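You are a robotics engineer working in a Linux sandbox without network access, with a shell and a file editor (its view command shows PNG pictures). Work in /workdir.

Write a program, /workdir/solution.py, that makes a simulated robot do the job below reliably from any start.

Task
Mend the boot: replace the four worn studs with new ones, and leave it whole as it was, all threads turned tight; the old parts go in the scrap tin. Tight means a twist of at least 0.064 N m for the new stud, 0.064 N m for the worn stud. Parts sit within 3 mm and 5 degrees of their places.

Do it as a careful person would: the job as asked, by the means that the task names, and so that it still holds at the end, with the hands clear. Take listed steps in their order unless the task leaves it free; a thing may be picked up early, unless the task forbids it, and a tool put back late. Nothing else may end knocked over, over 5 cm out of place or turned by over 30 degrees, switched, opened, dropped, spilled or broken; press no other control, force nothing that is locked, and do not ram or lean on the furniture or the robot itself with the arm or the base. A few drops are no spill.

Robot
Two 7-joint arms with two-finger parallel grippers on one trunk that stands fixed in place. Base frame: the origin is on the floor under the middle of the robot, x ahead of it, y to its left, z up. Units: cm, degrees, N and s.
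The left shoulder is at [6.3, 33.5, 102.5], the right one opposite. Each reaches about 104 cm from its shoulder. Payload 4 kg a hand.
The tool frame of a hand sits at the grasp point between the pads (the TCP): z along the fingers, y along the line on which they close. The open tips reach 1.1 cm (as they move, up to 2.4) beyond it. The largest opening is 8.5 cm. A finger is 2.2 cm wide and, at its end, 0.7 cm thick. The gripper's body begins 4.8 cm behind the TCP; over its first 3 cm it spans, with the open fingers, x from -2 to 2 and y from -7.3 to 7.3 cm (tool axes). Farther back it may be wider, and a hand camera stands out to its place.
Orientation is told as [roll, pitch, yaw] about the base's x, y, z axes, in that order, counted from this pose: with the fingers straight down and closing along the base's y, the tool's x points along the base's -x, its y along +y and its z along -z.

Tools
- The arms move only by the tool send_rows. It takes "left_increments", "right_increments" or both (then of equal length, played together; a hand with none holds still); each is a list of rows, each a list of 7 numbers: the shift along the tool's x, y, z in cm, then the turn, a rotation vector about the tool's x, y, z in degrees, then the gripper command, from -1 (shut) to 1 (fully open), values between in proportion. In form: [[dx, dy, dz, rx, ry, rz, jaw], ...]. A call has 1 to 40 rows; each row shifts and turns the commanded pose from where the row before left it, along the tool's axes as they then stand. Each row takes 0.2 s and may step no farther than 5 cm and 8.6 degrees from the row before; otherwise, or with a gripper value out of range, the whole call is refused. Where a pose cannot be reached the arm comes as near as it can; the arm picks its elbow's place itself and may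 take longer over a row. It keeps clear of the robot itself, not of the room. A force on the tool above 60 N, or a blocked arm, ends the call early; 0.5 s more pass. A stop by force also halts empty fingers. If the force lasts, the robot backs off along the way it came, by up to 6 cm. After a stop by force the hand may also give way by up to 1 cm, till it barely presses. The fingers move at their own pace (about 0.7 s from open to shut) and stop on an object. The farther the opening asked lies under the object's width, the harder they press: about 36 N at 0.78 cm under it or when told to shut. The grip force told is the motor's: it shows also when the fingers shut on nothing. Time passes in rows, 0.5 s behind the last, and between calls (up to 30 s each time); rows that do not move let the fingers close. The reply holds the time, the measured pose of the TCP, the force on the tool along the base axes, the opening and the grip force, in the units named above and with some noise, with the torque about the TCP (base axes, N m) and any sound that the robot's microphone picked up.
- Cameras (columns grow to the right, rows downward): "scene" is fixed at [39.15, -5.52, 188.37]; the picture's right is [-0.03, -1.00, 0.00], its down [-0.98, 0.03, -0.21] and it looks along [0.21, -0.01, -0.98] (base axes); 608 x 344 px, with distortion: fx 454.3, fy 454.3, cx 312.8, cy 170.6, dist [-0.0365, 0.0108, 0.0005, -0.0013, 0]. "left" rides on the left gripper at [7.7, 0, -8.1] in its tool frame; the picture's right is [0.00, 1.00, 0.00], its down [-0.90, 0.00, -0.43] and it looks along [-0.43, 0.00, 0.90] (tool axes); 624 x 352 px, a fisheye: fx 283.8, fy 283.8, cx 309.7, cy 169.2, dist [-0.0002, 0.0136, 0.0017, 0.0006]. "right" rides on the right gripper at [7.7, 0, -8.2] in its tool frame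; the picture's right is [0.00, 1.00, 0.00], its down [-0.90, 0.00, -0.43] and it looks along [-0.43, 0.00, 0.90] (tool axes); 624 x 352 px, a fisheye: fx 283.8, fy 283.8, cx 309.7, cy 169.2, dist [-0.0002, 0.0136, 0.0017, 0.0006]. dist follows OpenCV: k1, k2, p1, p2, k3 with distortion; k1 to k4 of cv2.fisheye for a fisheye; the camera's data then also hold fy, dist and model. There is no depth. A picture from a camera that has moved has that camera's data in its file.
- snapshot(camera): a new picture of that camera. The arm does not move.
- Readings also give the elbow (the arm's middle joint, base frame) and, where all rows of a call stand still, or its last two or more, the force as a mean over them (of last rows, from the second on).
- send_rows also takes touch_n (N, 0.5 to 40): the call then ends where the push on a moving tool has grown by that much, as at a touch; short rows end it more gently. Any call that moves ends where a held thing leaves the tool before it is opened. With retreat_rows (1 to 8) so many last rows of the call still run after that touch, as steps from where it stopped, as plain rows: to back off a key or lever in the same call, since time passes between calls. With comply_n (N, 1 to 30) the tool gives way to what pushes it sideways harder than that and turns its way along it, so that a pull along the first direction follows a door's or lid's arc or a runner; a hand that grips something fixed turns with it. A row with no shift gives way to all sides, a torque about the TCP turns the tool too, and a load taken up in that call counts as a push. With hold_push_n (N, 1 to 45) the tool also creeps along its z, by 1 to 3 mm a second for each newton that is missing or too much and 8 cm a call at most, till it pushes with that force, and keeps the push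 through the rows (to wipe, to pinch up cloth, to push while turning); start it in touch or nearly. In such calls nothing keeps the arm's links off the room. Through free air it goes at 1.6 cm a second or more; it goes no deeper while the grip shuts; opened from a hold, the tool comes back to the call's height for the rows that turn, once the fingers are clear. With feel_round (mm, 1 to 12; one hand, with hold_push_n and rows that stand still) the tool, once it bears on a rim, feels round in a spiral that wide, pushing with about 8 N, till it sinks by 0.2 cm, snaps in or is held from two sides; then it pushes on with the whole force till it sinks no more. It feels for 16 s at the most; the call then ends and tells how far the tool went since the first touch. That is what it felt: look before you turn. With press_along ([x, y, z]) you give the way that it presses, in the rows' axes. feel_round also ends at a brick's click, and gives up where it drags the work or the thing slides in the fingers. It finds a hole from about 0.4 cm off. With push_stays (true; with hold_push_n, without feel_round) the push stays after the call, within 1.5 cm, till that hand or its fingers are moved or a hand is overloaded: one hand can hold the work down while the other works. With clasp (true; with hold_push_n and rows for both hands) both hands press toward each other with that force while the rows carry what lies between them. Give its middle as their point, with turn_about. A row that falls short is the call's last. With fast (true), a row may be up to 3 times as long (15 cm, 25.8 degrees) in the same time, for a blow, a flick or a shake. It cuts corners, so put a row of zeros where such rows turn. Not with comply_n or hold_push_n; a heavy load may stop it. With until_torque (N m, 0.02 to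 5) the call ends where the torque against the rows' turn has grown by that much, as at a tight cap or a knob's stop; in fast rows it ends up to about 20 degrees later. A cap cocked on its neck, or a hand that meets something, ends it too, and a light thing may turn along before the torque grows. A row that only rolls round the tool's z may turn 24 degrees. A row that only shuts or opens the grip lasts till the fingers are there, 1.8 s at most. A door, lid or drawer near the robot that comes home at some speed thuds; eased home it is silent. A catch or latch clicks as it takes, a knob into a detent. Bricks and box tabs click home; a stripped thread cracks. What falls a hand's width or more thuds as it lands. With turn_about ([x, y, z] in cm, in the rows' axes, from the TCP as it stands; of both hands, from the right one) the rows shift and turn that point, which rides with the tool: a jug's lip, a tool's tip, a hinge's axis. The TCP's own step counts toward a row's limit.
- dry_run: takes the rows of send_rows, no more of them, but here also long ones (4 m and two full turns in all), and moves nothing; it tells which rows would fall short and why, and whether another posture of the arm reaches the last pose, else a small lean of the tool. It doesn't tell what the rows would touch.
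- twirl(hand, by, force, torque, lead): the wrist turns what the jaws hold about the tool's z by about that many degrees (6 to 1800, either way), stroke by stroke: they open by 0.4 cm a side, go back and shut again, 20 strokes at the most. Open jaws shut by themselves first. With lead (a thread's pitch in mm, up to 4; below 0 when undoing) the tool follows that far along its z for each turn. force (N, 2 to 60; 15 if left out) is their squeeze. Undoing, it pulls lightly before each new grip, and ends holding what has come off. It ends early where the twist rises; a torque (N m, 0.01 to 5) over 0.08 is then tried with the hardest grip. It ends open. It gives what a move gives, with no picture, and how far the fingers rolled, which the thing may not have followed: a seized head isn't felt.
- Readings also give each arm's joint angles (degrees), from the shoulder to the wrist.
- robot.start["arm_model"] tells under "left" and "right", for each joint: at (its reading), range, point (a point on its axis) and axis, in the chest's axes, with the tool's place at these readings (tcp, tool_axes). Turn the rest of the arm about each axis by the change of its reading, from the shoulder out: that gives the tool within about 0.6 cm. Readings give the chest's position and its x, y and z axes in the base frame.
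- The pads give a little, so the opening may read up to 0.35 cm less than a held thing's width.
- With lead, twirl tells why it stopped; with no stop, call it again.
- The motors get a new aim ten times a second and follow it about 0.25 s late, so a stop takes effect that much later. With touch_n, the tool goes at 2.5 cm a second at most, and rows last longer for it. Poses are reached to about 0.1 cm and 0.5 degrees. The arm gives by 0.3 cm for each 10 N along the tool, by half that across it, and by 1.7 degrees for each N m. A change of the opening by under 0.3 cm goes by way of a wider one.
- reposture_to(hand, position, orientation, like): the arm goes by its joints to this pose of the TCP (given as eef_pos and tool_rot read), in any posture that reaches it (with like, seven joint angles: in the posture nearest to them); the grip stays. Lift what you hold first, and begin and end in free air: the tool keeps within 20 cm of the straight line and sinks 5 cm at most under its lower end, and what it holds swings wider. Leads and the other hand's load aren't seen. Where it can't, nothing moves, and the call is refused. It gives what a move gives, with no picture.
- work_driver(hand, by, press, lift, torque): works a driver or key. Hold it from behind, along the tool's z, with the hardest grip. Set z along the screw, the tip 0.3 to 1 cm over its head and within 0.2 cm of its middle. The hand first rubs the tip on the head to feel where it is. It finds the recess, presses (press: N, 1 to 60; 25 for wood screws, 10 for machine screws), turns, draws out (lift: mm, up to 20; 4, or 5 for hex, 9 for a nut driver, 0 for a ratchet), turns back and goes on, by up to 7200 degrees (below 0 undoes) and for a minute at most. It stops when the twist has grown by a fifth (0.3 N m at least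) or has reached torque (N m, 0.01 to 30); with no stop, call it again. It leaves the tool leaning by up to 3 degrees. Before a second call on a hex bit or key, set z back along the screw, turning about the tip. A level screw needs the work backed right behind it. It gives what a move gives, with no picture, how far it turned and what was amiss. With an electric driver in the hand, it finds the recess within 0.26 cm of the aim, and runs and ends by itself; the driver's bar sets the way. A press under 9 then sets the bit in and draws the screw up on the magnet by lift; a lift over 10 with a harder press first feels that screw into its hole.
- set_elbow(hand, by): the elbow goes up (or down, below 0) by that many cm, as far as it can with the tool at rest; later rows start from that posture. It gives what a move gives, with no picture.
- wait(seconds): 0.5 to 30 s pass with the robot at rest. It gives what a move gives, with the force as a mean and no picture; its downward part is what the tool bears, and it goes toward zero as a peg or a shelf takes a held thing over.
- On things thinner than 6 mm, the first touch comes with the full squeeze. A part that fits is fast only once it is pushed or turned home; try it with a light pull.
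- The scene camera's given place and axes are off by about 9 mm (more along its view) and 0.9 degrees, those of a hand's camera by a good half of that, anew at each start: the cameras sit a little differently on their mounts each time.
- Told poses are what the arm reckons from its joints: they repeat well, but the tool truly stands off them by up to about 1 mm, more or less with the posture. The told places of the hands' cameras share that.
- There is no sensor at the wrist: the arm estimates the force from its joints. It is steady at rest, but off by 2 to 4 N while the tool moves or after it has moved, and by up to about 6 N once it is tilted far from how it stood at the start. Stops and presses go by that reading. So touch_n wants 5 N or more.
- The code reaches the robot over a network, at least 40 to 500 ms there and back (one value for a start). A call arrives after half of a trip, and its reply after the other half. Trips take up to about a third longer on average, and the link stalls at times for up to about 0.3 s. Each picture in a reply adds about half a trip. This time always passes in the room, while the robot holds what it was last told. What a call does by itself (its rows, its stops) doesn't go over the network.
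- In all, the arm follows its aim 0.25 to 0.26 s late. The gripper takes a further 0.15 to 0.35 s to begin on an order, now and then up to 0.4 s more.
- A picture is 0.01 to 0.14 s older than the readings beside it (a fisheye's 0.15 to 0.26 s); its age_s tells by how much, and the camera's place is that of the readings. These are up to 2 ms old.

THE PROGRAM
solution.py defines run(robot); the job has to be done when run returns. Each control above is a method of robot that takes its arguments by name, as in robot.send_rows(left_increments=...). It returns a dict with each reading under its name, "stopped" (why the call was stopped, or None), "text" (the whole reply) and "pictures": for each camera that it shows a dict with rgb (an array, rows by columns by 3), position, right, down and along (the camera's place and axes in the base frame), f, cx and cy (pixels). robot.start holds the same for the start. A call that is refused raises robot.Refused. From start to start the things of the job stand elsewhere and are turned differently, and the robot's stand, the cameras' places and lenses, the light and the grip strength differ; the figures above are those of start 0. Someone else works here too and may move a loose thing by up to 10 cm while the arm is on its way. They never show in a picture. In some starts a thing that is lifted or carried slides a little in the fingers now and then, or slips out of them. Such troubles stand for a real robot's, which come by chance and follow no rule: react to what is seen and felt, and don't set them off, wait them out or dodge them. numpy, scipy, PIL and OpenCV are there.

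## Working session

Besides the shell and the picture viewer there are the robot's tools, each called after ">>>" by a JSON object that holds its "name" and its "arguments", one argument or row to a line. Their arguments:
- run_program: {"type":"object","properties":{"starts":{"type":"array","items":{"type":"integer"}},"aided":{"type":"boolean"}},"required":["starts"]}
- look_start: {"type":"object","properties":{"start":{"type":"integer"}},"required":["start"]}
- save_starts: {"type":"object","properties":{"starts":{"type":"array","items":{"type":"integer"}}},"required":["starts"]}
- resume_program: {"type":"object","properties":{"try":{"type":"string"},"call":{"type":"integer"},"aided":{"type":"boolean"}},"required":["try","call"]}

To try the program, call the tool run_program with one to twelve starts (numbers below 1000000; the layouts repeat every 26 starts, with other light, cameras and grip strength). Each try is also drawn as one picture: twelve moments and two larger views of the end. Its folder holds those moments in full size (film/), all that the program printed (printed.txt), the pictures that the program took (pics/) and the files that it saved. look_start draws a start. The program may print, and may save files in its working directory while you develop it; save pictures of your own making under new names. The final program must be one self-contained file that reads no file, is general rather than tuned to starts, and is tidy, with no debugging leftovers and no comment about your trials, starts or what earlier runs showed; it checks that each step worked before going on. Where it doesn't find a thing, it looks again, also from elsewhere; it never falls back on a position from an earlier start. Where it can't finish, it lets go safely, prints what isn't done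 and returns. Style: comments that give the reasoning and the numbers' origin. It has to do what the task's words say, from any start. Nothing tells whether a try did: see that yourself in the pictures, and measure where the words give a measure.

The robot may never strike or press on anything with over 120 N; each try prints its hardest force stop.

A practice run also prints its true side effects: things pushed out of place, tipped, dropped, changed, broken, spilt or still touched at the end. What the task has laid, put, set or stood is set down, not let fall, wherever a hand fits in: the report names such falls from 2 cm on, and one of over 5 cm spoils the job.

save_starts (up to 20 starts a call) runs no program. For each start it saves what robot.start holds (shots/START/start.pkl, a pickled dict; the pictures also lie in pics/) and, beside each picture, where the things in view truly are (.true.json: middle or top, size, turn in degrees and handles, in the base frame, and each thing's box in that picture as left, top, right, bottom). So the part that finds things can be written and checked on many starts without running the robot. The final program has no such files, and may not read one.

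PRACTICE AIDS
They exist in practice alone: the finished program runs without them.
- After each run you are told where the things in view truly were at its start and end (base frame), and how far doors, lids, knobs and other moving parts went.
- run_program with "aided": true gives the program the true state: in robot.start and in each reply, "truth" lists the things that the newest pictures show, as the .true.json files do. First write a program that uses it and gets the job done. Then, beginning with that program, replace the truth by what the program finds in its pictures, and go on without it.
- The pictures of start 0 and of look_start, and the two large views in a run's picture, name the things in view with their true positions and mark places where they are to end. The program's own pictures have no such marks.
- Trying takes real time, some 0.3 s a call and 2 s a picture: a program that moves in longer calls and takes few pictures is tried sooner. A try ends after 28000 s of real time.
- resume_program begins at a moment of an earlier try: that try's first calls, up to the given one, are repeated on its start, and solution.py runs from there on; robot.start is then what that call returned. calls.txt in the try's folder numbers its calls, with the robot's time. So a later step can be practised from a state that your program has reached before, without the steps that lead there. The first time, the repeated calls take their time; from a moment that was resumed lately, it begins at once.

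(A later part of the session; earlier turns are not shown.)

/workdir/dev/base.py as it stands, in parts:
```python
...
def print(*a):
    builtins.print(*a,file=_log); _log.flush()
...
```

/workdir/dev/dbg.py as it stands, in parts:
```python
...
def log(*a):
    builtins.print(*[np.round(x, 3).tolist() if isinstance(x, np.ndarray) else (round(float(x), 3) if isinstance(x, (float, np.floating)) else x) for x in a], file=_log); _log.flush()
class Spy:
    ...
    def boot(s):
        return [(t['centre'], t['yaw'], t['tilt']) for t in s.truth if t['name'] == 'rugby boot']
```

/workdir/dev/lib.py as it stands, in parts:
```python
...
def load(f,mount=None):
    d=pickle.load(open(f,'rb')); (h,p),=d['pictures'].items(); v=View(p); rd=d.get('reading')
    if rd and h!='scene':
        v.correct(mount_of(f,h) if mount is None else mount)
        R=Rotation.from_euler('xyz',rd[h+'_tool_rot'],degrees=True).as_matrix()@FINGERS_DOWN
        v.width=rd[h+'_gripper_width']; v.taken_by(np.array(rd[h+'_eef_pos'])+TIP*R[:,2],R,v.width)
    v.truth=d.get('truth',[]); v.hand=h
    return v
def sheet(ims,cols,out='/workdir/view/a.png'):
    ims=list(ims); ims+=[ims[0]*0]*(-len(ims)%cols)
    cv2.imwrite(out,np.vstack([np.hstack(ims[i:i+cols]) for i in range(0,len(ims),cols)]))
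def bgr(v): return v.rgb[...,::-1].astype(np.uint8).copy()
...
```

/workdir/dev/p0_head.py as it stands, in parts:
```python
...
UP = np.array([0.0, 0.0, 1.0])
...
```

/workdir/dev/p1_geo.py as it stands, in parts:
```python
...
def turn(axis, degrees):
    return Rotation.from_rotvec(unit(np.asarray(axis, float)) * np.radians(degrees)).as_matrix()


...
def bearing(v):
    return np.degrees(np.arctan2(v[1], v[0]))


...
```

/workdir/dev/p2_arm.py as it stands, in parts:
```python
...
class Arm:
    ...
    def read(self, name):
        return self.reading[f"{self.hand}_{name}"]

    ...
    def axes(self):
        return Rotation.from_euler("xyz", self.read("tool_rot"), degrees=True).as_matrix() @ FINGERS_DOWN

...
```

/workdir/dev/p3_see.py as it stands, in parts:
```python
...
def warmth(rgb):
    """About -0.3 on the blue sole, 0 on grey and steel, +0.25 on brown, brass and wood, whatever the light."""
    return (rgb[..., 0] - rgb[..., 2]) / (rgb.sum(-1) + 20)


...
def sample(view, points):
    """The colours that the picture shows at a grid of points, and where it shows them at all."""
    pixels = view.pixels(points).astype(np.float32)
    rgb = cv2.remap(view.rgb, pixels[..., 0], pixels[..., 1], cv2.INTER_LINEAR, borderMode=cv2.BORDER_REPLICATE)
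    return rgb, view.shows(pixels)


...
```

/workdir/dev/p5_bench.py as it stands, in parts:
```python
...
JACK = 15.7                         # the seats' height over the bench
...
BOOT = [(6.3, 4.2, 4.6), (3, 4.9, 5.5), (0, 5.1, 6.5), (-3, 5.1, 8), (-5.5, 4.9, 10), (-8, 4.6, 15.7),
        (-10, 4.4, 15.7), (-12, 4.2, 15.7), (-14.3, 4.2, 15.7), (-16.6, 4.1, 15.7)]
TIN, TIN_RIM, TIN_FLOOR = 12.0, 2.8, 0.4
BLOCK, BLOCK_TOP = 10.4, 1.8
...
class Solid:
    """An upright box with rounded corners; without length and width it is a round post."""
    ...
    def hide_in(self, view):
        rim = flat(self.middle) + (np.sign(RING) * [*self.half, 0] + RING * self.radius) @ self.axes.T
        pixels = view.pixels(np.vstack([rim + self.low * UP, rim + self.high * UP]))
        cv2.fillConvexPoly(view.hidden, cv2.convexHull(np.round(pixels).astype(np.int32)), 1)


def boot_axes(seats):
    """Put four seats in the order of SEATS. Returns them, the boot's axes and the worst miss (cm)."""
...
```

>>> {"name": "run_program", "arguments": {
  "starts": [27,28,31,33,36,37,39,41,44,47,49,50],
  "aided": true
}}

```text
start 27: the program ran to its end; ended at 42 s after 29 calls; force stops 0; side effects: none; picture: runs/013_start27/film.png
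truly, at the start (base frame, cm): new stud middle [73.0, -35.2, 76.3], turned 2.0 degrees; new stud middle [62.1, -37.0, 76.3], turned 100.0 degrees; new stud middle [54.1, -25.6, 76.3], turned -85.0 degrees; new stud middle [70.8, -20.7, 76.3], turned 120.0 degrees; new stud middle [65.0, 5.0, 91.4], turned -90.0 degrees; new stud middle [69.0, 5.0, 91.4], turned -90.0 degrees; worn stud middle [64.2, -8.1, 91.0], turned -90.0 degrees; worn stud middle [69.8, -8.1, 91.0], turned -90.0 degrees; worn stud middle [64.3, -13.7, 91.0], turned -90.0 degrees; worn stud middle [69.3, -13.7, 91.0], turned -90.0 degrees; scrap tin top [63.6, 18.2, 75.4], turned -84.0 degrees; rugby boot middle [66.9, -5.8, 85.9], turned -90.0 degrees; scrap tin middle [63.6, 18.2, 76.4], turned -84.0 degrees; iron boot jack middle [67.0, -4.0, 82.0], turned -90.0 degrees; stud block middle [65.5, -30.0, 75.9], turned -90.0 degrees
truly, at the end (base frame, cm): new stud middle [73.0, -35.2, 76.3], turned 2.0 degrees; new stud middle [62.1, -37.0, 76.3], turned 100.0 degrees; new stud middle [54.1, -25.6, 76.3], turned -85.0 degrees; new stud middle [70.8, -20.7, 76.3], turned 120.0 degrees; new stud middle [65.0, 5.0, 91.4], turned -90.0 degrees; new stud middle [69.0, 5.0, 91.4], turned -90.0 degrees; worn stud middle [64.2, -8.1, 91.0], turned -90.0 degrees; worn stud middle [69.8, -8.1, 91.0], turned -90.0 degrees; worn stud middle [64.3, -13.7, 91.0], turned -90.0 degrees; worn stud middle [69.3, -13.7, 91.0], turned -90.0 degrees; scrap tin top [63.6, 18.2, 75.4], turned -84.0 degrees; rugby boot middle [66.9, -5.8, 85.9], turned -90.0 degrees; iron boot jack middle [67.0, -4.0, 82.0], turned -90.0 degrees; stud block middle [65.5, -30.0, 75.9], turned -90.0 degrees; scrap tin middle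 [63.6, 18.2, 76.4], turned -84.0 degrees; black polish lid middle [86.0, -9.0, 76.4], turned -80.0 degrees

start 28: the program ran to its end; ended at 42 s after 29 calls; force stops 0; side effects: none; picture: runs/013_start28/film.png
truly, at the start (base frame, cm): new stud middle [58.9, -15.3, 76.3], turned -168.0 degrees; new stud middle [56.9, -33.9, 76.3], turned 76.0 degrees; new stud middle [53.6, -24.3, 76.3], turned 104.0 degrees; new stud middle [72.1, -18.1, 76.3], turned -59.0 degrees; new stud middle [65.0, 10.0, 91.4], turned -90.0 degrees; new stud middle [69.0, 10.0, 91.4], turned -90.0 degrees; worn stud middle [64.2, -3.1, 91.0], turned -90.0 degrees; worn stud middle [69.8, -3.1, 91.0], turned -90.0 degrees; worn stud middle [64.3, -8.7, 91.0], turned -90.0 degrees; worn stud middle [69.3, -8.7, 91.0], turned -90.0 degrees; scrap tin top [67.7, 23.0, 75.4], turned -91.0 degrees; rugby boot middle [66.9, -0.8, 85.9], turned -90.0 degrees
truly, at the end (base frame, cm): new stud middle [58.9, -15.3, 76.3], turned -168.0 degrees; new stud middle [56.9, -33.9, 76.3], turned 76.0 degrees; new stud middle [53.6, -24.3, 76.3], turned 104.0 degrees; new stud middle [72.1, -18.1, 76.3], turned -59.0 degrees; new stud middle [65.0, 10.0, 91.4], turned -90.0 degrees; new stud middle [69.0, 10.0, 91.4], turned -90.0 degrees; worn stud middle [64.2, -3.1, 91.0], turned -90.0 degrees; worn stud middle [69.8, -3.1, 91.0], turned -90.0 degrees; worn stud middle [64.3, -8.7, 91.0], turned -90.0 degrees; worn stud middle [69.3, -8.7, 91.0], turned -90.0 degrees; scrap tin top [67.7, 23.0, 75.4], turned -91.0 degrees; rugby boot middle [66.9, -0.8, 85.9], turned -90.0 degrees; iron boot jack middle [67.0, 1.0, 82.0], turned -90.0 degrees; stud block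 middle [65.5, -25.0, 75.9], turned -90.0 degrees; black polish lid middle [86.0, -4.0, 76.4], turned -80.0 degrees

start 31: the program ran to its end; ended at 41 s after 29 calls; force stops 0; side effects: none; picture: runs/013_start31/film.png
truly, at the start (base frame, cm): new stud middle [46.7, 14.5, 76.3], turned 131.0 degrees; new stud middle [61.0, -6.2, 76.3], turned -4.0 degrees; new stud middle [69.4, -5.1, 76.3], turned -127.0 degrees; new stud middle [53.7, -27.3, 76.3], turned 85.0 degrees; new stud middle [55.0, 20.0, 91.4], turned -90.0 degrees; new stud middle [59.0, 20.0, 91.4], turned -90.0 degrees; worn stud middle [54.2, 6.9, 91.0], turned -90.0 degrees; worn stud middle [59.8, 6.9, 91.0], turned -90.0 degrees; worn stud middle [54.3, 1.3, 91.0], turned -90.0 degrees; worn stud middle [59.3, 1.3, 91.0], turned -90.0 degrees; scrap tin top [55.0, 32.3, 75.4], turned -92.0 degrees; rugby boot middle [56.9, 9.2, 85.9], turned -90.0 degrees; iron boot jack middle [57.0, 11.0, 82.0], turned -90.0 degrees; scrap tin middle [55.0, 32.3, 76.4], turned -92.0 degrees; stud block middle [55.5, -15.0, 75.9], turned -90.0 degrees
truly, at the end (base frame, cm): new stud middle [46.7, 14.5, 76.3], turned 131.0 degrees; new stud middle [61.0, -6.2, 76.3], turned -4.0 degrees; new stud middle [69.4, -5.1, 76.3], turned -127.0 degrees; new stud middle [53.7, -27.3, 76.3], turned 85.0 degrees; new stud middle [55.0, 20.0, 91.4], turned -90.0 degrees; new stud middle [59.0, 20.0, 91.4], turned -90.0 degrees; worn stud middle [54.2, 6.9, 91.0], turned -90.0 degrees; worn stud middle [59.8, 6.9, 91.0], turned -90.0 degrees; worn stud middle [54.3, 1.3, 91.0], turned -90.0 degrees; worn stud middle [59.3, 1.3, 91.0], turned -90.0 degrees; scrap tin top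 [55.0, 32.3, 75.4], turned -92.0 degrees; rugby boot middle [56.9, 9.2, 85.9], turned -90.0 degrees; iron boot jack middle [57.0, 11.0, 82.0], turned -90.0 degrees; stud block middle [55.5, -15.0, 75.9], turned -90.0 degrees; scrap tin middle [55.0, 32.3, 76.4], turned -92.0 degrees

start 33: the program ran to its end; ended at 56 s after 29 calls; force stops 0; side effects: none; picture: runs/013_start33/film.png
truly, at the start (base frame, cm): new stud middle [61.0, 44.3, 76.3], turned 13.0 degrees; new stud middle [45.2, 27.4, 76.3], turned -143.0 degrees; new stud middle [50.8, 52.4, 76.3], turned -82.0 degrees; new stud middle [27.6, 45.7, 76.3], turned -170.0 degrees; new stud middle [28.3, 56.6, 91.4], turned -45.0 degrees; new stud middle [31.1, 59.4, 91.4], turned -45.0 degrees; worn stud middle [37.0, 46.7, 91.0], turned -45.0 degrees; worn stud middle [40.9, 50.7, 91.0], turned -45.0 degrees; worn stud middle [41.0, 42.9, 91.0], turned -45.0 degrees; worn stud middle [44.5, 46.4, 91.0], turned -45.0 degrees; scrap tin top [18.4, 65.2, 75.4], turned -49.0 degrees; rugby boot middle [37.3, 50.3, 85.9], turned -45.0 degrees; iron boot jack middle [36.1, 51.6, 82.0], turned -45.0 degrees; black polish lid middle [53.0, 61.5, 76.4], turned -35.0 degrees; canvas white lid middle [45.3, 67.9, 76.4], turned -60.0 degrees; stud block middle [53.4, 32.2, 75.9], turned -45.0 degrees
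truly, at the end (base frame, cm): new stud middle [61.0, 44.3, 76.3], turned 13.0 degrees; new stud middle [45.2, 27.4, 76.3], turned -143.0 degrees; new stud middle [50.8, 52.4, 76.3], turned -82.0 degrees; new stud middle [27.6, 45.7, 76.3], turned -170.0 degrees; new stud middle [28.3, 56.6, 91.4], turned -45.0 degrees; new stud middle [31.1, 59.4, 91.4], turned -45.0 degrees; worn stud middle [37.0, 46.7, 91.0], turned -45.0 degrees; worn stud middle [40.9, 50.7, 91.0], turned -45.0 degrees; worn stud middle [41.0, 42.9, 91.0], turned -45.0 degrees; worn stud middle [44.5, 46.4, 91.0], turned -45.0 degrees; scrap tin top [18.4, 65.2, 75.4], turned -49.0 degrees; rugby boot middle [37.3, 50.3, 85.9], turned -45.0 degrees; iron boot jack middle [36.1, 51.6, 82.0], turned -45.0 degrees; stud block middle [53.4, 32.2, 75.9], turned -45.0 degrees; scrap tin middle [18.4, 65.2, 76.4], turned -49.0 degrees; black polish lid middle [53.0, 61.5, 76.4], turned -35.0 degrees

start 36: the program ran to its end; ended at 6 s after 3 calls; force stops 0; side effects: none; picture: runs/013_start36/film.png
truly, at the start (base frame, cm): new stud middle [68.7, -10.2, 76.3], turned -39.0 degrees; new stud middle [70.2, -14.2, 76.3], turned 121.0 degrees; new stud middle [57.2, -13.0, 76.3], turned 153.0 degrees; new stud middle [48.6, -13.7, 76.3], turned 164.0 degrees; new stud middle [60.0, 15.0, 91.4], turned -90.0 degrees; new stud middle [64.0, 15.0, 91.4], turned -90.0 degrees; worn stud middle [59.2, 1.9, 91.0], turned -90.0 degrees; worn stud middle [64.8, 1.9, 91.0], turned -90.0 degrees; worn stud middle [59.3, -3.7, 91.0], turned -90.0 degrees; worn stud middle [64.3, -3.7, 91.0], turned -90.0 degrees; scrap tin top [61.1, 27.6, 75.4], turned -87.0 degrees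; rugby boot middle [61.9, 4.2, 85.9], turned -90.0 degrees; iron boot jack middle [62.0, 6.0, 82.0], turned -90.0 degrees; scrap tin middle [61.1, 27.6, 76.4], turned -87.0 degrees
truly, at the end (base frame, cm): new stud middle [68.7, -10.2, 76.3], turned -39.0 degrees; new stud middle [70.2, -14.2, 76.3], turned 121.0 degrees; new stud middle [57.2, -13.0, 76.3], turned 153.0 degrees; new stud middle [48.6, -13.7, 76.3], turned 164.0 degrees; new stud middle [60.0, 15.0, 91.4], turned -90.0 degrees; new stud middle [64.0, 15.0, 91.4], turned -90.0 degrees; worn stud middle [64.8, 1.9, 91.0], turned -90.0 degrees; worn stud middle [59.3, -3.7, 91.0], turned -90.0 degrees; worn stud middle [64.3, -3.7, 91.0], turned -90.0 degrees; scrap tin top [61.1, 27.6, 75.4], turned -87.0 degrees

start 37: the program ran to its end; ended at 47 s after 29 calls; force stops 0; side effects: none; picture: runs/013_start37/film.png
truly, at the start (base frame, cm): new stud middle [71.3, -20.6, 76.3], turned 6.0 degrees; new stud middle [70.5, -15.1, 76.3], turned -43.0 degrees; new stud middle [71.6, -5.7, 76.3], turned -68.0 degrees; new stud middle [51.4, -7.3, 76.3], turned 120.0 degrees; new stud middle [60.0, 20.0, 91.4], turned -90.0 degrees; new stud middle [64.0, 20.0, 91.4], turned -90.0 degrees; worn stud middle [59.2, 6.9, 91.0], turned -90.0 degrees; worn stud middle [64.8, 6.9, 91.0], turned -90.0 degrees; worn stud middle [59.3, 1.3, 91.0], turned -90.0 degrees; worn stud middle [64.3, 1.3, 91.0], turned -90.0 degrees; scrap tin top [64.0, 33.7, 75.4], turned -88.0 degrees; rugby boot middle [61.9, 9.2, 85.9], turned -90.0 degrees; stud block middle [60.5, -15.0, 75.9], turned -90.0 degrees
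truly, at the end (base frame, cm): new stud middle [71.3, -20.6, 76.3], turned 6.0 degrees; new stud middle [70.5, -15.1, 76.3], turned -43.0 degrees; new stud middle [71.6, -5.7, 76.3], turned -68.0 degrees; new stud middle [51.4, -7.3, 76.3], turned 120.0 degrees; new stud middle [60.0, 20.0, 91.4], turned -90.0 degrees; new stud middle [64.0, 20.0, 91.4], turned -90.0 degrees; worn stud middle [59.2, 6.9, 91.0], turned -90.0 degrees; worn stud middle [64.8, 6.9, 91.0], turned -90.0 degrees; worn stud middle [59.3, 1.3, 91.0], turned -90.0 degrees; worn stud middle [64.3, 1.3, 91.0], turned -90.0 degrees; scrap tin top [64.0, 33.7, 75.4], turned -88.0 degrees; rugby boot middle [61.9, 9.2, 85.9], turned -90.0 degrees; iron boot jack middle [62.0, 11.0, 82.0], turned -90.0 degrees; stud block middle [60.5, -15.0, 75.9], turned -90.0 degrees; black polish lid middle [81.0, 6.0, 76.4], turned -80.0 degrees

start 39: the program ran to its end; ended at 5 s after 3 calls; force stops 0; side effects: none; picture: runs/013_start39/film.png
truly, at the start (base frame, cm): new stud middle [44.5, 10.7, 76.3], turned -28.0 degrees; new stud middle [66.1, -2.1, 76.3], turned -178.0 degrees; new stud middle [58.0, -28.8, 76.3], turned 142.0 degrees; new stud middle [53.0, -30.1, 76.3], turned 144.0 degrees; new stud middle [55.0, 15.0, 91.4], turned -90.0 degrees; new stud middle [59.0, 15.0, 91.4], turned -90.0 degrees; worn stud middle [54.2, 1.9, 91.0], turned -90.0 degrees; worn stud middle [59.8, 1.9, 91.0], turned -90.0 degrees; worn stud middle [54.3, -3.7, 91.0], turned -90.0 degrees; worn stud middle [59.3, -3.7, 91.0], turned -90.0 degrees; scrap tin top [57.6, 27.9, 75.4], turned -85.0 degrees; rugby boot middle [56.9, 4.2, 85.9], turned -90.0 degrees; stud block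 middle [55.5, -20.0, 75.9], turned -90.0 degrees; iron boot jack middle [57.0, 6.0, 82.0], turned -90.0 degrees; scrap tin middle [57.6, 27.9, 76.4], turned -85.0 degrees
truly, at the end (base frame, cm): new stud middle [44.5, 10.7, 76.3], turned -28.0 degrees; new stud middle [66.1, -2.1, 76.3], turned -178.0 degrees; new stud middle [58.0, -28.8, 76.3], turned 142.0 degrees; new stud middle [53.0, -30.1, 76.3], turned 144.0 degrees; new stud middle [55.0, 15.0, 91.4], turned -90.0 degrees; new stud middle [59.0, 15.0, 91.4], turned -90.0 degrees; worn stud middle [54.2, 1.9, 91.0], turned -90.0 degrees; worn stud middle [54.3, -3.7, 91.0], turned -90.0 degrees; worn stud middle [59.3, -3.7, 91.0], turned -90.0 degrees; scrap tin top [57.6, 27.9, 75.4], turned -85.0 degrees

start 41: the program ran to its end; ended at 50 s after 29 calls; force stops 0; side effects: none; picture: runs/013_start41/film.png
truly, at the start (base frame, cm): new stud middle [48.4, -32.8, 76.3], turned -8.0 degrees; new stud middle [50.3, 1.5, 76.3], turned -116.0 degrees; new stud middle [57.5, -42.2, 76.3], turned 117.0 degrees; new stud middle [64.1, -41.6, 76.3], turned 146.0 degrees; new stud middle [60.0, 5.0, 91.4], turned -90.0 degrees; new stud middle [64.0, 5.0, 91.4], turned -90.0 degrees; worn stud middle [59.2, -8.1, 91.0], turned -90.0 degrees; worn stud middle [64.8, -8.1, 91.0], turned -90.0 degrees; worn stud middle [59.3, -13.7, 91.0], turned -90.0 degrees; worn stud middle [64.3, -13.7, 91.0], turned -90.0 degrees; scrap tin top [55.4, 19.0, 75.4], turned -91.0 degrees; rugby boot middle [61.9, -5.8, 85.9], turned -90.0 degrees
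truly, at the end (base frame, cm): new stud middle [48.4, -32.8, 76.3], turned -8.0 degrees; new stud middle [50.3, 1.5, 76.3], turned -116.0 degrees; new stud middle [57.5, -42.2, 76.3], turned 117.0 degrees; new stud middle [64.1, -41.6, 76.3], turned 146.0 degrees; new stud middle [60.0, 5.0, 91.4], turned -90.0 degrees; new stud middle [64.0, 5.0, 91.4], turned -90.0 degrees; worn stud middle [59.2, -8.1, 91.0], turned -90.0 degrees; worn stud middle [64.8, -8.1, 91.0], turned -90.0 degrees; worn stud middle [59.3, -13.7, 91.0], turned -90.0 degrees; worn stud middle [64.3, -13.7, 91.0], turned -90.0 degrees; scrap tin top [55.4, 19.0, 75.4], turned -91.0 degrees; rugby boot middle [61.9, -5.8, 85.9], turned -90.0 degrees; iron boot jack middle [62.0, -4.0, 82.0], turned -90.0 degrees; stud block middle [60.5, -30.0, 75.9], turned -90.0 degrees; scrap tin middle [55.4, 19.0, 76.4], turned -91.0 degrees; black polish lid middle [81.0, -9.0, 76.4], turned -80.0 degrees

start 44: the program ran to its end; ended at 66 s after 29 calls; force stops 0; side effects: none; picture: runs/013_start44/film.png
truly, at the start (base frame, cm): new stud middle [59.4, 43.7, 76.3], turned -90.0 degrees; new stud middle [42.8, 29.8, 76.3], turned 150.0 degrees; new stud middle [55.8, 47.7, 76.3], turned -142.0 degrees; new stud middle [63.4, 41.7, 76.3], turned -128.0 degrees; new stud middle [35.3, 49.5, 91.4], turned -45.0 degrees; new stud middle [38.2, 52.3, 91.4], turned -45.0 degrees; worn stud middle [44.0, 39.7, 91.0], turned -45.0 degrees; worn stud middle [48.0, 43.6, 91.0], turned -45.0 degrees; worn stud middle [48.1, 35.8, 91.0], turned -45.0 degrees; worn stud middle [51.6, 39.3, 91.0], turned -45.0 degrees; scrap tin top [28.5, 60.3, 75.4], turned -48.0 degrees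; rugby boot middle [44.3, 43.3, 85.9], turned -45.0 degrees; iron boot jack middle [43.1, 44.5, 82.0], turned -45.0 degrees; scrap tin middle [28.5, 60.3, 76.4], turned -48.0 degrees
truly, at the end (base frame, cm): new stud middle [59.4, 43.7, 76.3], turned -90.0 degrees; new stud middle [42.8, 29.8, 76.3], turned 150.0 degrees; new stud middle [55.8, 47.7, 76.3], turned -142.0 degrees; new stud middle [63.4, 41.7, 76.3], turned -128.0 degrees; new stud middle [35.3, 49.5, 91.4], turned -45.0 degrees; new stud middle [38.2, 52.3, 91.4], turned -45.0 degrees; worn stud middle [44.0, 39.7, 91.0], turned -45.0 degrees; worn stud middle [48.0, 43.6, 91.0], turned -45.0 degrees; worn stud middle [48.1, 35.8, 91.0], turned -45.0 degrees; worn stud middle [51.6, 39.3, 91.0], turned -45.0 degrees; rugby boot middle [44.3, 43.3, 85.9], turned -45.0 degrees; iron boot jack middle [43.1, 44.5, 82.0], turned -45.0 degrees; stud block middle [60.5, 25.1, 75.9], turned -45.0 degrees; black polish lid middle [60.1, 54.4, 76.4], turned -35.0 degrees

start 47: the program ran to its end; ended at 43 s after 29 calls; force stops 0; side effects: none; picture: runs/013_start47/film.png
truly, at the start (base frame, cm): new stud middle [55.4, -0.1, 76.3], turned 57.0 degrees; new stud middle [79.6, -18.8, 76.3], turned -74.0 degrees; new stud middle [63.2, -36.9, 76.3], turned 112.0 degrees; new stud middle [54.7, -32.4, 76.3], turned -35.0 degrees; new stud middle [65.0, 10.0, 91.4], turned -90.0 degrees; new stud middle [69.0, 10.0, 91.4], turned -90.0 degrees; worn stud middle [64.2, -3.1, 91.0], turned -90.0 degrees; worn stud middle [69.8, -3.1, 91.0], turned -90.0 degrees; worn stud middle [64.3, -8.7, 91.0], turned -90.0 degrees; worn stud middle [69.3, -8.7, 91.0], turned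 -90.0 degrees; scrap tin top [62.1, 22.4, 75.4], turned -86.0 degrees; rugby boot middle [66.9, -0.8, 85.9], turned -90.0 degrees
truly, at the end (base frame, cm): new stud middle [55.4, -0.1, 76.3], turned 57.0 degrees; new stud middle [79.6, -18.8, 76.3], turned -74.0 degrees; new stud middle [63.2, -36.9, 76.3], turned 112.0 degrees; new stud middle [54.7, -32.4, 76.3], turned -35.0 degrees; new stud middle [65.0, 10.0, 91.4], turned -90.0 degrees; new stud middle [69.0, 10.0, 91.4], turned -90.0 degrees; worn stud middle [64.2, -3.1, 91.0], turned -90.0 degrees; worn stud middle [69.8, -3.1, 91.0], turned -90.0 degrees; worn stud middle [64.3, -8.7, 91.0], turned -90.0 degrees; worn stud middle [69.3, -8.7, 91.0], turned -90.0 degrees; scrap tin top [62.1, 22.4, 75.4], turned -86.0 degrees; rugby boot middle [66.9, -0.8, 85.9], turned -90.0 degrees; iron boot jack middle [67.0, 1.0, 82.0], turned -90.0 degrees; stud block middle [65.5, -25.0, 75.9], turned -90.0 degrees; scrap tin middle [62.1, 22.4, 76.4], turned -86.0 degrees; black polish lid middle [86.0, -4.0, 76.4], turned -80.0 degrees

start 49: the program ran to its end; ended at 51 s after 29 calls; force stops 0; side effects: none; picture: runs/013_start49/film.png
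truly, at the start (base frame, cm): new stud middle [62.0, -22.5, 76.3], turned -15.0 degrees; new stud middle [52.2, -10.1, 76.3], turned -84.0 degrees; new stud middle [72.7, -12.1, 76.3], turned -122.0 degrees; new stud middle [60.0, 20.0, 91.4], turned -90.0 degrees; new stud middle [64.0, 20.0, 91.4], turned -90.0 degrees; worn stud middle [59.2, 6.9, 91.0], turned -90.0 degrees; worn stud middle [64.8, 6.9, 91.0], turned -90.0 degrees; worn stud middle [59.3, 1.3, 91.0], turned -90.0 degrees; worn stud middle [64.3, 1.3, 91.0], turned -90.0 degrees; scrap tin top [57.9, 32.6, 75.4], turned -88.0 degrees; rugby boot middle [61.9, 9.2, 85.9], turned -90.0 degrees
truly, at the end (base frame, cm): new stud middle [62.0, -22.5, 76.3], turned -15.0 degrees; new stud middle [52.2, -10.1, 76.3], turned -84.0 degrees; new stud middle [72.7, -12.1, 76.3], turned -122.0 degrees; new stud middle [60.0, 20.0, 91.4], turned -90.0 degrees; new stud middle [64.0, 20.0, 91.4], turned -90.0 degrees; worn stud middle [59.2, 6.9, 91.0], turned -90.0 degrees; worn stud middle [64.8, 6.9, 91.0], turned -90.0 degrees; worn stud middle [59.3, 1.3, 91.0], turned -90.0 degrees; worn stud middle [64.3, 1.3, 91.0], turned -90.0 degrees; scrap tin top [57.9, 32.6, 75.4], turned -88.0 degrees; rugby boot middle [61.9, 9.2, 85.9], turned -90.0 degrees; iron boot jack middle [62.0, 11.0, 82.0], turned -90.0 degrees; stud block middle [60.5, -15.0, 75.9], turned -90.0 degrees; scrap tin middle [57.9, 32.6, 76.4], turned -88.0 degrees; black polish lid middle [81.0, 6.0, 76.4], turned -80.0 degrees

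start 50: the program ran to its end; ended at 57 s after 29 calls; force stops 0; side effects: none; picture: runs/013_start50/film.png
truly, at the start (base frame, cm): new stud middle [65.9, 45.1, 76.3], turned 14.0 degrees; new stud middle [68.5, 33.9, 76.3], turned -61.0 degrees; new stud middle [74.6, 17.5, 76.3], turned 75.0 degrees; new stud middle [80.0, 21.0, 76.3], turned 100.0 degrees; new stud middle [42.4, 49.5, 91.4], turned -45.0 degrees; new stud middle [45.2, 52.3, 91.4], turned -45.0 degrees; worn stud middle [51.1, 39.7, 91.0], turned -45.0 degrees; worn stud middle [55.1, 43.6, 91.0], turned -45.0 degrees; worn stud middle [55.1, 35.8, 91.0], turned -45.0 degrees; worn stud middle [58.7, 39.3, 91.0], turned -45.0 degrees; scrap tin top [31.3, 57.6, 75.4], turned -47.0 degrees; rugby boot middle [51.4, 43.3, 85.9], turned -45.0 degrees; iron boot jack middle [50.2, 44.5, 82.0], turned -45.0 degrees
truly, at the end (base frame, cm): new stud middle [65.9, 45.1, 76.3], turned 14.0 degrees; new stud middle [68.5, 33.9, 76.3], turned -61.0 degrees; new stud middle [74.6, 17.5, 76.3], turned 75.0 degrees; new stud middle [80.0, 21.0, 76.3], turned 100.0 degrees; new stud middle [42.4, 49.5, 91.4], turned -45.0 degrees; new stud middle [45.2, 52.3, 91.4], turned -45.0 degrees; worn stud middle [51.1, 39.7, 91.0], turned -45.0 degrees; worn stud middle [55.1, 43.6, 91.0], turned -45.0 degrees; worn stud middle [55.1, 35.8, 91.0], turned -45.0 degrees; worn stud middle [58.7, 39.3, 91.0], turned -45.0 degrees; scrap tin top [31.3, 57.6, 75.4], turned -47.0 degrees; rugby boot middle [51.4, 43.3, 85.9], turned -45.0 degrees; iron boot jack middle [50.2, 44.5, 82.0], turned -45.0 degrees; stud block middle [67.5, 25.1, 75.9], turned -45.0 degrees; scrap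 tin middle [31.3, 57.6, 76.4], turned -47.0 degrees; black polish lid middle [67.2, 54.4, 76.4], turned -35.0 degrees
```

```bash
cd /workdir && for d in runs/013_*; do echo $d $(grep -E "^(pattern|cal|frame)" $d/log.txt | cut -c1-75 | tr '\n' ' '); done; cat runs/013_start36/log.txt | cut -c1-220; python3 - <<'EOF'
import cv2,glob,numpy as np
ims=[cv2.imread(sorted(glob.glob(f'/workdir/runs/013_start{s}/pics/*scene.png'))[-1]) for s in (36,39,33,27)]
cv2.imwrite('/workdir/view/a.png',np.vstack([np.hstack(ims[:2]),np.hstack(ims[2:])]))
EOF
```

```text
runs/013_start27 pattern 0.124 -91.211 cal [0.207, -0.4, -0.687, 0.007, 0.0, 0.002] 0.138 frame [66.854, -11.034, 90.787] -91.262 0.079 [[-2.738, -2.751, 0.0], [-2.8
runs/013_start28 pattern 0.109 -90.947 cal [-0.358, 0.897, 0.186, 0.006, 0.008, 0.006] 0.147 frame [66.897, -6.002, 90.725] -91.253 0.099 [[-2.756, -2.771, 0.0], [-2.87
runs/013_start31 pattern 0.148 -91.179 cal [0.051, -0.216, -0.802, 0.002, 0.001, 0.002] 0.115 frame [56.794, 4.178, 90.697] -91.145 0.077 [[-2.757, -2.758, 0.0], [-2.856
runs/013_start33 pattern 0.127 -45.93 cal [0.104, 0.265, -0.117, 0.003, -0.012, 0.009] 0.163 frame [40.771, 46.697, 90.529] -46.603 0.075 [[-2.749, -2.762, 0.0], [-2.85
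runs/013_start36
runs/013_start37 pattern 0.083 -91.198 cal [0.074, -0.671, -0.467, -0.006, -0.006, 0.002] 0.112 frame [61.852, 3.912, 90.771] -91.368 0.083 [[-2.738, -2.744, 0.0], [-2.835
runs/013_start39
runs/013_start41 pattern 0.267 -90.645 cal [0.318, -0.732, 0.747, -0.004, -0.004, 0.002] 0.157 frame [61.88, -10.721, 90.694] -90.876 0.091 [[-2.761, -2.764, 0.0], [-2.86
runs/013_start44 pattern 0.101 -46.349 cal [-0.141, -0.531, -0.495, 0.003, -0.003, -0.005] 0.15 frame [47.916, 39.508, 90.713] -46.018 0.085 [[-2.747, -2.757, 0.0], [-2.86
runs/013_start47 pattern 0.101 -91.13 cal [0.445, 0.06, -0.204, -0.01, -0.005, -0.002] 0.114 frame [66.834, -5.968, 90.747] -91.085 0.097 [[-2.756, -2.766, 0.0], [-2.86
runs/013_start49 pattern 0.157 -91.418 cal [-0.09, -0.039, -0.784, -0.006, -0.012, -0.009] 0.075 frame [61.942, 4.058, 90.753] -91.055 0.086 [[-2.749, -2.76, 0.0], [-2.862,
runs/013_start50 pattern 0.166 -46.25 cal [-0.363, 0.329, -0.394, -0.012, 0.008, 0.0] 0.143 frame [55.134, 39.578, 90.551] -46.21 0.111 [[-2.773, -2.779, 0.0], [-2.878
#1 2.8 repos l   [32.0, 40.99, 112.92] [0.0, 0.0, 87.1] F [0.9, -0.8, 0.1] Tz -0.05 w 8.51 0.0 [-17, -5, 0, 96, 0, 89, 110] 
None
#2 5.4 repos r   [31.94, -41.06, 112.93] [-0.1, 0.0, -87.1] F [0.2, -1.4, 0.6] Tz 0.08 w 8.51 0.1 [-13, -5, 3, 96, 0, 89, 109] 
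None
soles []
Traceback (most recent call last):
  File "solution.py", line 696, in run
    g=G[0]; a=min(arms,key=lambda a:np.linalg.norm(a.shoulder-g-[0,-10,0]))
      ~^^^
IndexError: list index out of range
```

View /workdir/view/a.png

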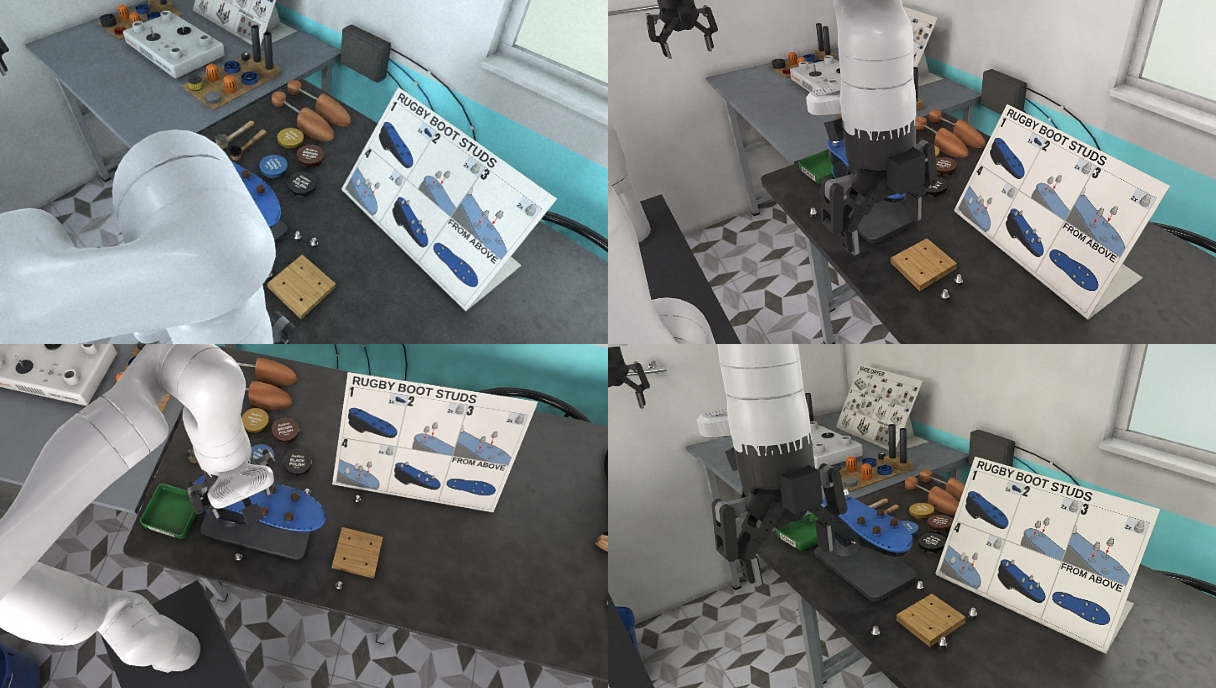

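```bash
cd /workdir && sed -i 's/^SEATS = .*/SEATS = np.array([[-2.8, -2.7, 0], [-2.8, 2.9, 0], [2.8, -2.6, 0], [2.8, 2.4, 0]])      # middle pair, toe pair/' dev/p5_bench.py
python3 - <<'EOF'
exec(open('/workdir/dev/lib.py').read())
ims=[]
for s in (27,50):
    F=sorted(glob.glob(f'runs/013_start{s}/v*.pkl'))[-6:]
    ims+=[cv2.resize(bgr(load(f)),None,fx=.75,fy=.75,interpolation=cv2.INTER_AREA) for f in F]
sheet(ims,3)
EOF
```

```text
(no output)
```

View /workdir/view/a.png

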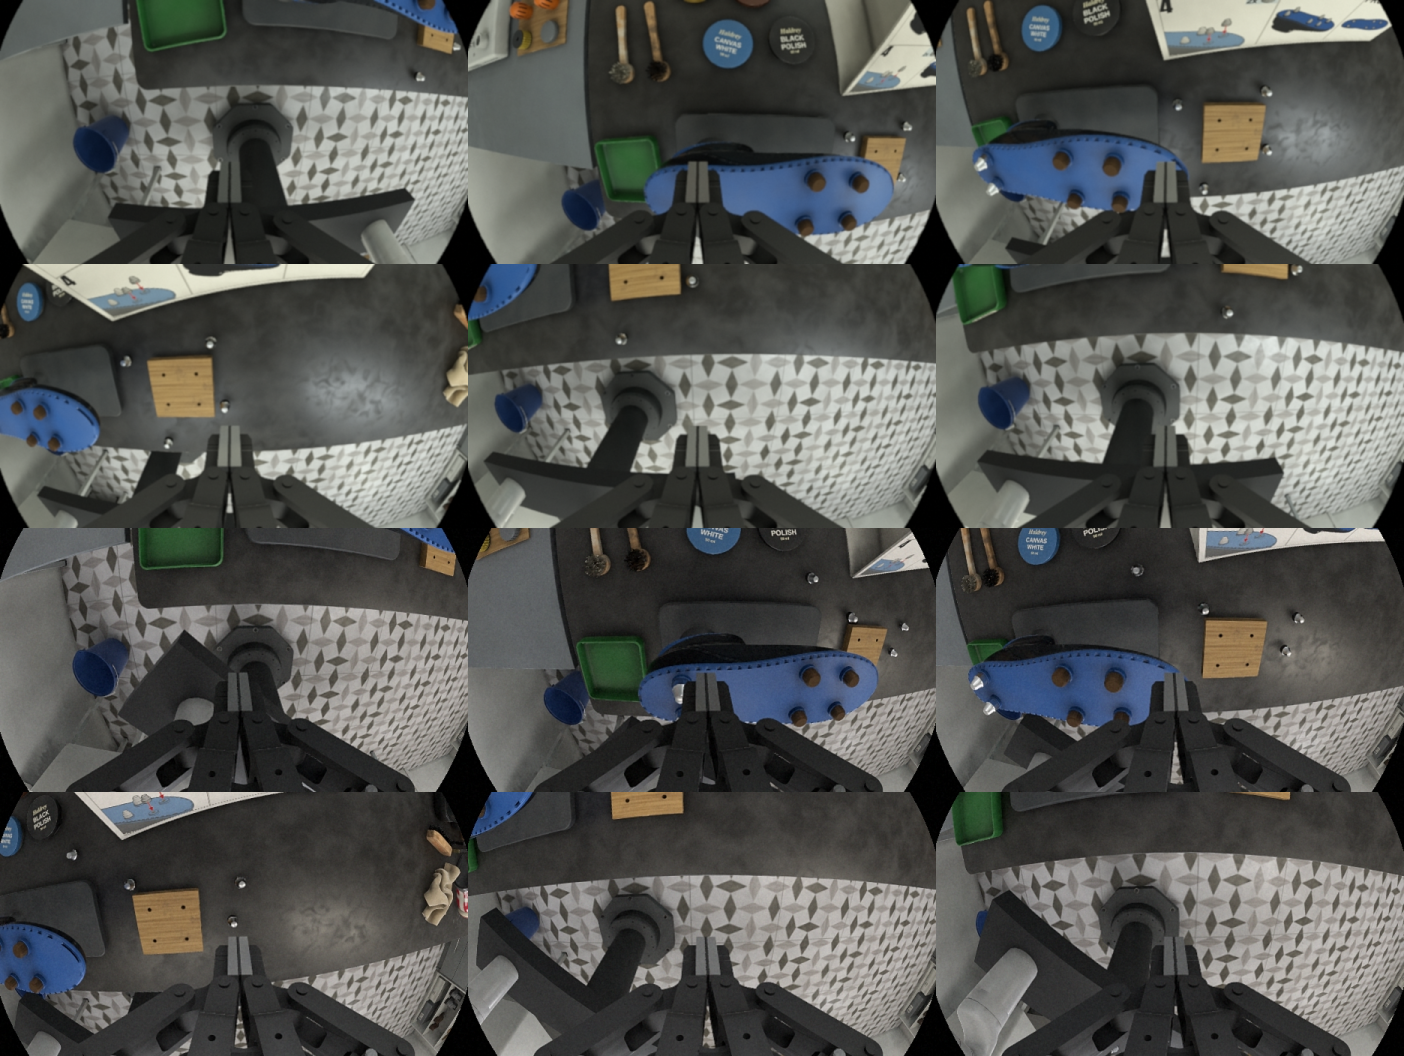

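```bash
cd /workdir && cat >> dev/p5_bench.py <<'EOF'


class Bench:
    """What stands where. The boot's place at the start is the origin of it all."""

    CELL = 0.15

    def __init__(self, seats):
        self.seats, self.axes, _ = boot_axes(seats)
        self.origin, self.yaw = self.seats.mean(0), bearing(self.axes[:, 0])
        self.level = self.origin[2] - JACK
        top = self.origin[2]
        # The model is good to some 0.3 cm and the boot has that much play on its jack: both are added.
        self.boot = [Solid(self.at(u, 0), top - hangs - 0.3, top + 0.3, radius + 0.5) for u, radius, hangs in BOOT]
        self.boot.append(Solid(self.at(-15.9, 0), top, top + 2.3, 1.2, (0, 2), self.yaw))
        self.boot.append(Solid(self.origin, top, top + 2.3, 1.2, (2.8, 2.8), self.yaw))
        self.jack = Solid(self.at(-6.9, 0), self.level, self.level + 1.3, 1.5, (12.1, 5.6), self.yaw)
        # The leaflet leans back from its foot: a flight of steps holds it.
        self.leaflet = [Solid(self.at(31.5, 26 + 0.4 * z), self.level, self.level + z + 4, 0.0, (24, 10), self.yaw)
                        for z in range(0, 25, 4)]
        self.tin = self.block = None
        self.steel, self.brown = [], []
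        # The bench top from its left and front edges on, as far as a stud may have got.
        u, v = np.meshgrid(np.arange(-42, 48, self.CELL), np.arange(-17.4, 25, self.CELL))
        self.ground = self.at(0, 0) + u[..., None] * self.axes[:, 0] + v[..., None] * self.axes[:, 1]

    def at(self, u, v, height=0.0):
        return self.origin + self.axes @ [u, v, height - JACK]

    def uv(self, point):
        return ((point - self.origin) @ self.axes)[:2]

    def square_in(self, views, test, side, height, seen_at):
        """The square thing of this colour and size that most of the views agree on, or None."""
        votes = [sample(view, self.ground + seen_at * UP) for view in views]
        agreed = sum(test(rgb) & shown for rgb, shown in votes) > 0.7 * sum(shown for _, shown in votes)
        agreed = cv2.morphologyEx(agreed.astype(np.uint8), cv2.MORPH_OPEN, np.ones((3, 3)))
        count, labels, stats, _ = cv2.connectedComponentsWithStats(agreed)
        for i in np.argsort(-stats[1:, 4])[:3] + 1:
            (x, y), sides, yaw = cv2.minAreaRect(self.ground[labels == i][:, :2].astype(np.float32))
            if np.abs(np.array(sides) - side).max() < 0.2 * side and stats[i, 4] * self.CELL ** 2 > 0.55 * side ** 2:
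                return Solid([x, y, self.level], self.level, self.level + height, 0.0, (side / 2, side / 2), yaw)
        return None

    def small_things(self, views):
        """Blobs of a stud's size that stand out from plain bench all round: (strength, warmth, place), best first."""
        points = self.ground + 1.4 * UP
        radius = np.hypot(*np.mgrid[-20:21, -20:21]) * self.CELL
        disc, ring = (radius < 0.9).astype(np.float32), ((radius > 1.9) & (radius < 2.9)).astype(np.float32)
        sums = np.zeros((5,) + points.shape[:2])
        for view in views:
            rgb, shown = sample(view, points)
            shown = shown.astype(np.float32)
            tone = (16 * np.sqrt(rgb)).astype(np.uint8)
            odd = np.abs(tone.astype(np.float32) - cv2.medianBlur(tone, 31)).mean(-1) / 16
            # A near view has more pixels to a stud, and less of it hidden.
            weight = (30 / np.linalg.norm(points - view.place, axis=-1)) ** 4
            layers = (odd, disc), (1, disc), (odd, ring), (1, ring), (odd * warmth(rgb), disc)
            sums += [weight * cv2.filter2D(layer * shown, -1, shape / shape.sum()) for layer, shape in layers]
        strength = sums[0] / (sums[1] + 0.05) - 1.5 * sums[2] / (sums[3] + 0.01)
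        peaks = (strength == ndimage.maximum_filter(strength, 15)) & (strength > 0.3)
        found = zip(strength[peaks], (sums[4] / (sums[0] + 1e-6))[peaks], points[peaks])
        return sorted(found, key=lambda thing: -thing[0])

    def survey(self, views):
        """Find the tin, the block and all loose studs afresh."""
        for view, solid in itertools.product(views, self.boot):
            solid.hide_in(view)
        self.tin = self.square_in(views, is_green, TIN, TIN_RIM, TIN_RIM - 0.4) or self.tin
        self.block = self.square_in(views, is_wood, BLOCK, BLOCK_TOP, BLOCK_TOP) or self.block
        for view, solid in itertools.product(views, (self.tin, self.block, self.leaflet[0])):
            if solid:
                solid.hide_in(view)
        self.things = self.small_things(views)
EOF
cat > dev/t_sur.py <<'EOF'
exec(open('/workdir/dev/lib.py').read())
def bench_of(d):
    l=[l for l in open(d+'/log.txt') if l.startswith('frame')][0]
    c=np.array(eval(l[6:l.index(']')+1])); yaw=float(l[l.index(']')+1:].split()[0]); P=np.array(eval(l[l.index('[['):]))
    return Bench(c+P@turn(UP,yaw).T)
ims=[]
for d in sorted(glob.glob('runs/013_*')):
    F=sorted(glob.glob(d+'/v*.pkl'))[-6:]
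    if len(F)<6: continue
    B=bench_of(d); V=[load(f) for f in F]; t=time.time(); B.survey(V); t=time.time()-t
    T={(x['name'],tuple(x['centre'])):x for v in V for x in v.truth if 'centre' in x}
    N=[np.array(p) for n,p in T if n=='new stud' and p[2]<80]
    s=''
    for nm,so in (('scrap tin',B.tin),('stud block',B.block)):
        x=[x for (n,p),x in T.items() if n==nm]
        s+=f" {nm[-3:]} "+(f"{(so.middle-x[0]['centre'])[:2].round(2)} {(bearing(so.axes[:,0])-x[0]['yaw']+45)%90-45:.0f}" if so and x else str(so))
    print(d[-2:],f'{t:.1f}s',len(N),s)
    print('   ',' '.join((f"T{st:.1f}/{w:.2f}/{min(np.linalg.norm((p-n)[:2]) for n in N):.1f}" if min(np.linalg.norm((p-n)[:2]) for n in N)<1.3 else f"F{st:.1f}/{w:.2f}@{B.uv(p)[0]:.0f},{B.uv(p)[1]:.0f}") for st,w,p in B.things[:9]))
    if d[-2:] in sys.argv:
        for v in V:
            im=bgr(v); im[v.hidden>0]=im[v.hidden>0]//2+np.array([0,0,70],np.uint8); ims.append(cv2.resize(im,None,fx=.75,fy=.75,interpolation=cv2.INTER_AREA))
if ims: sheet(ims,3)
EOF
python3 dev/t_sur.py 47
```

```text
27 1.0s 4  tin [ 0.2  -0.26] 1 ock [ 0.09 -0.08] -0
    F2.6/0.09@-29,18 F2.5/0.03@8,12 F2.5/0.09@-30,21 T2.1/0.01/0.2 T2.0/0.01/0.2 F1.8/0.19@-24,24 T1.7/0.00/0.3 F1.7/0.03@6,19 T1.6/0.02/0.4
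28 1.0s 4  tin [ 0.09 -1.12] -1 ock [ 0.06 -0.2 ] -0
    F3.1/0.05@6,16 F2.9/0.11@-30,21 F2.8/0.11@-29,18 T2.5/0.04/0.1 T2.3/0.03/0.1 T2.1/0.04/0.3 T2.1/0.03/0.3 F2.0/0.22@-24,24 F1.8/0.05@-2,19
31 0.9s 4  tin [0.24 0.08] 0 ock [0.15 0.2 ] -0
    T2.8/0.00/0.1 T2.8/0.01/0.2 F2.6/0.09@-30,18 F2.4/0.08@-30,21 T2.3/0.01/0.2 T2.1/-0.01/0.2 F1.7/0.02@-3,19 F1.7/0.19@-24,24 F1.5/0.01@-25,-7
33 0.8s 4  tin None ock [-0.24  0.38] -1
    T3.0/0.01/0.3 T2.8/-0.00/0.2 F2.7/0.08@-30,18 T2.7/0.00/0.3 T2.7/0.02/0.2 F2.0/0.02@9,16 F2.0/0.02@-3,18 F1.8/-0.01@-20,-17 F1.5/0.02@5,21
37 1.0s 4  tin [-0.03 -0.49] -1 ock [ 0.05 -0.13] -0
    F3.8/0.00@6,17 F2.9/0.07@-29,18 F2.8/0.06@-30,21 T2.5/-0.02/0.3 T2.2/-0.01/0.3 F2.1/0.02@-40,-15 F2.0/0.17@-24,24 T2.0/-0.01/0.2 T1.8/-0.01/0.3
41 1.0s 4  tin [ 0.3  -0.79] 1 ock [0.17 0.15] 0
    F2.9/0.09@-30,21 T2.8/0.01/0.2 T2.5/0.01/0.2 F2.4/0.09@-29,18 T1.9/0.02/0.1 T1.8/0.02/0.0 F1.8/0.03@-2,19 F1.6/0.18@-24,23 F1.6/0.16@24,-6
44 0.8s 4  tin [ 0.08 -0.06] -0 ock [-0.05  0.21] 0
    F3.6/-0.01@6,18 F3.1/0.06@-29,18 T2.5/-0.02/0.2 F2.5/-0.02@-24,-17 T2.5/-0.02/0.1 T2.5/-0.02/0.1 T2.1/-0.02/0.3 F2.0/-0.00@-2,18 F1.9/-0.02@-28,-17
47 0.9s 4  tin [ 0.22 -0.84] 1 ock [ 0.13 -0.02] -0
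    F2.8/0.09@-29,18 F2.7/0.09@-30,21 T2.7/0.01/0.2 T2.4/0.02/0.2 T2.0/0.02/0.2 F2.0/0.20@-24,24 F1.8/0.04@-40,-15 T1.7/0.02/0.2 F1.5/0.18@-24,20
49 1.0s 4  tin [ 0.31 -0.16] 1 ock [0.25 0.01] 0
    F4.7/0.04@13,15 T3.2/0.03/0.1 F2.7/0.10@-29,18 T2.6/0.02/0.1 T2.5/0.04/0.1 F2.4/0.10@-30,21 F1.8/0.20@-24,24 F1.8/0.18@-30,25 F1.7/0.03@-2,19
50 0.9s 4  tin None ock [0.12 0.24] -0
    F2.9/0.09@-30,18 F2.7/0.02@13,13 T2.5/0.00/0.1 F2.5/0.02@-3,19 T2.2/0.01/0.1 T2.1/0.01/0.0 T1.6/0.02/0.2 F1.4/0.02@6,22 F1.4/0.18@-24,23
```

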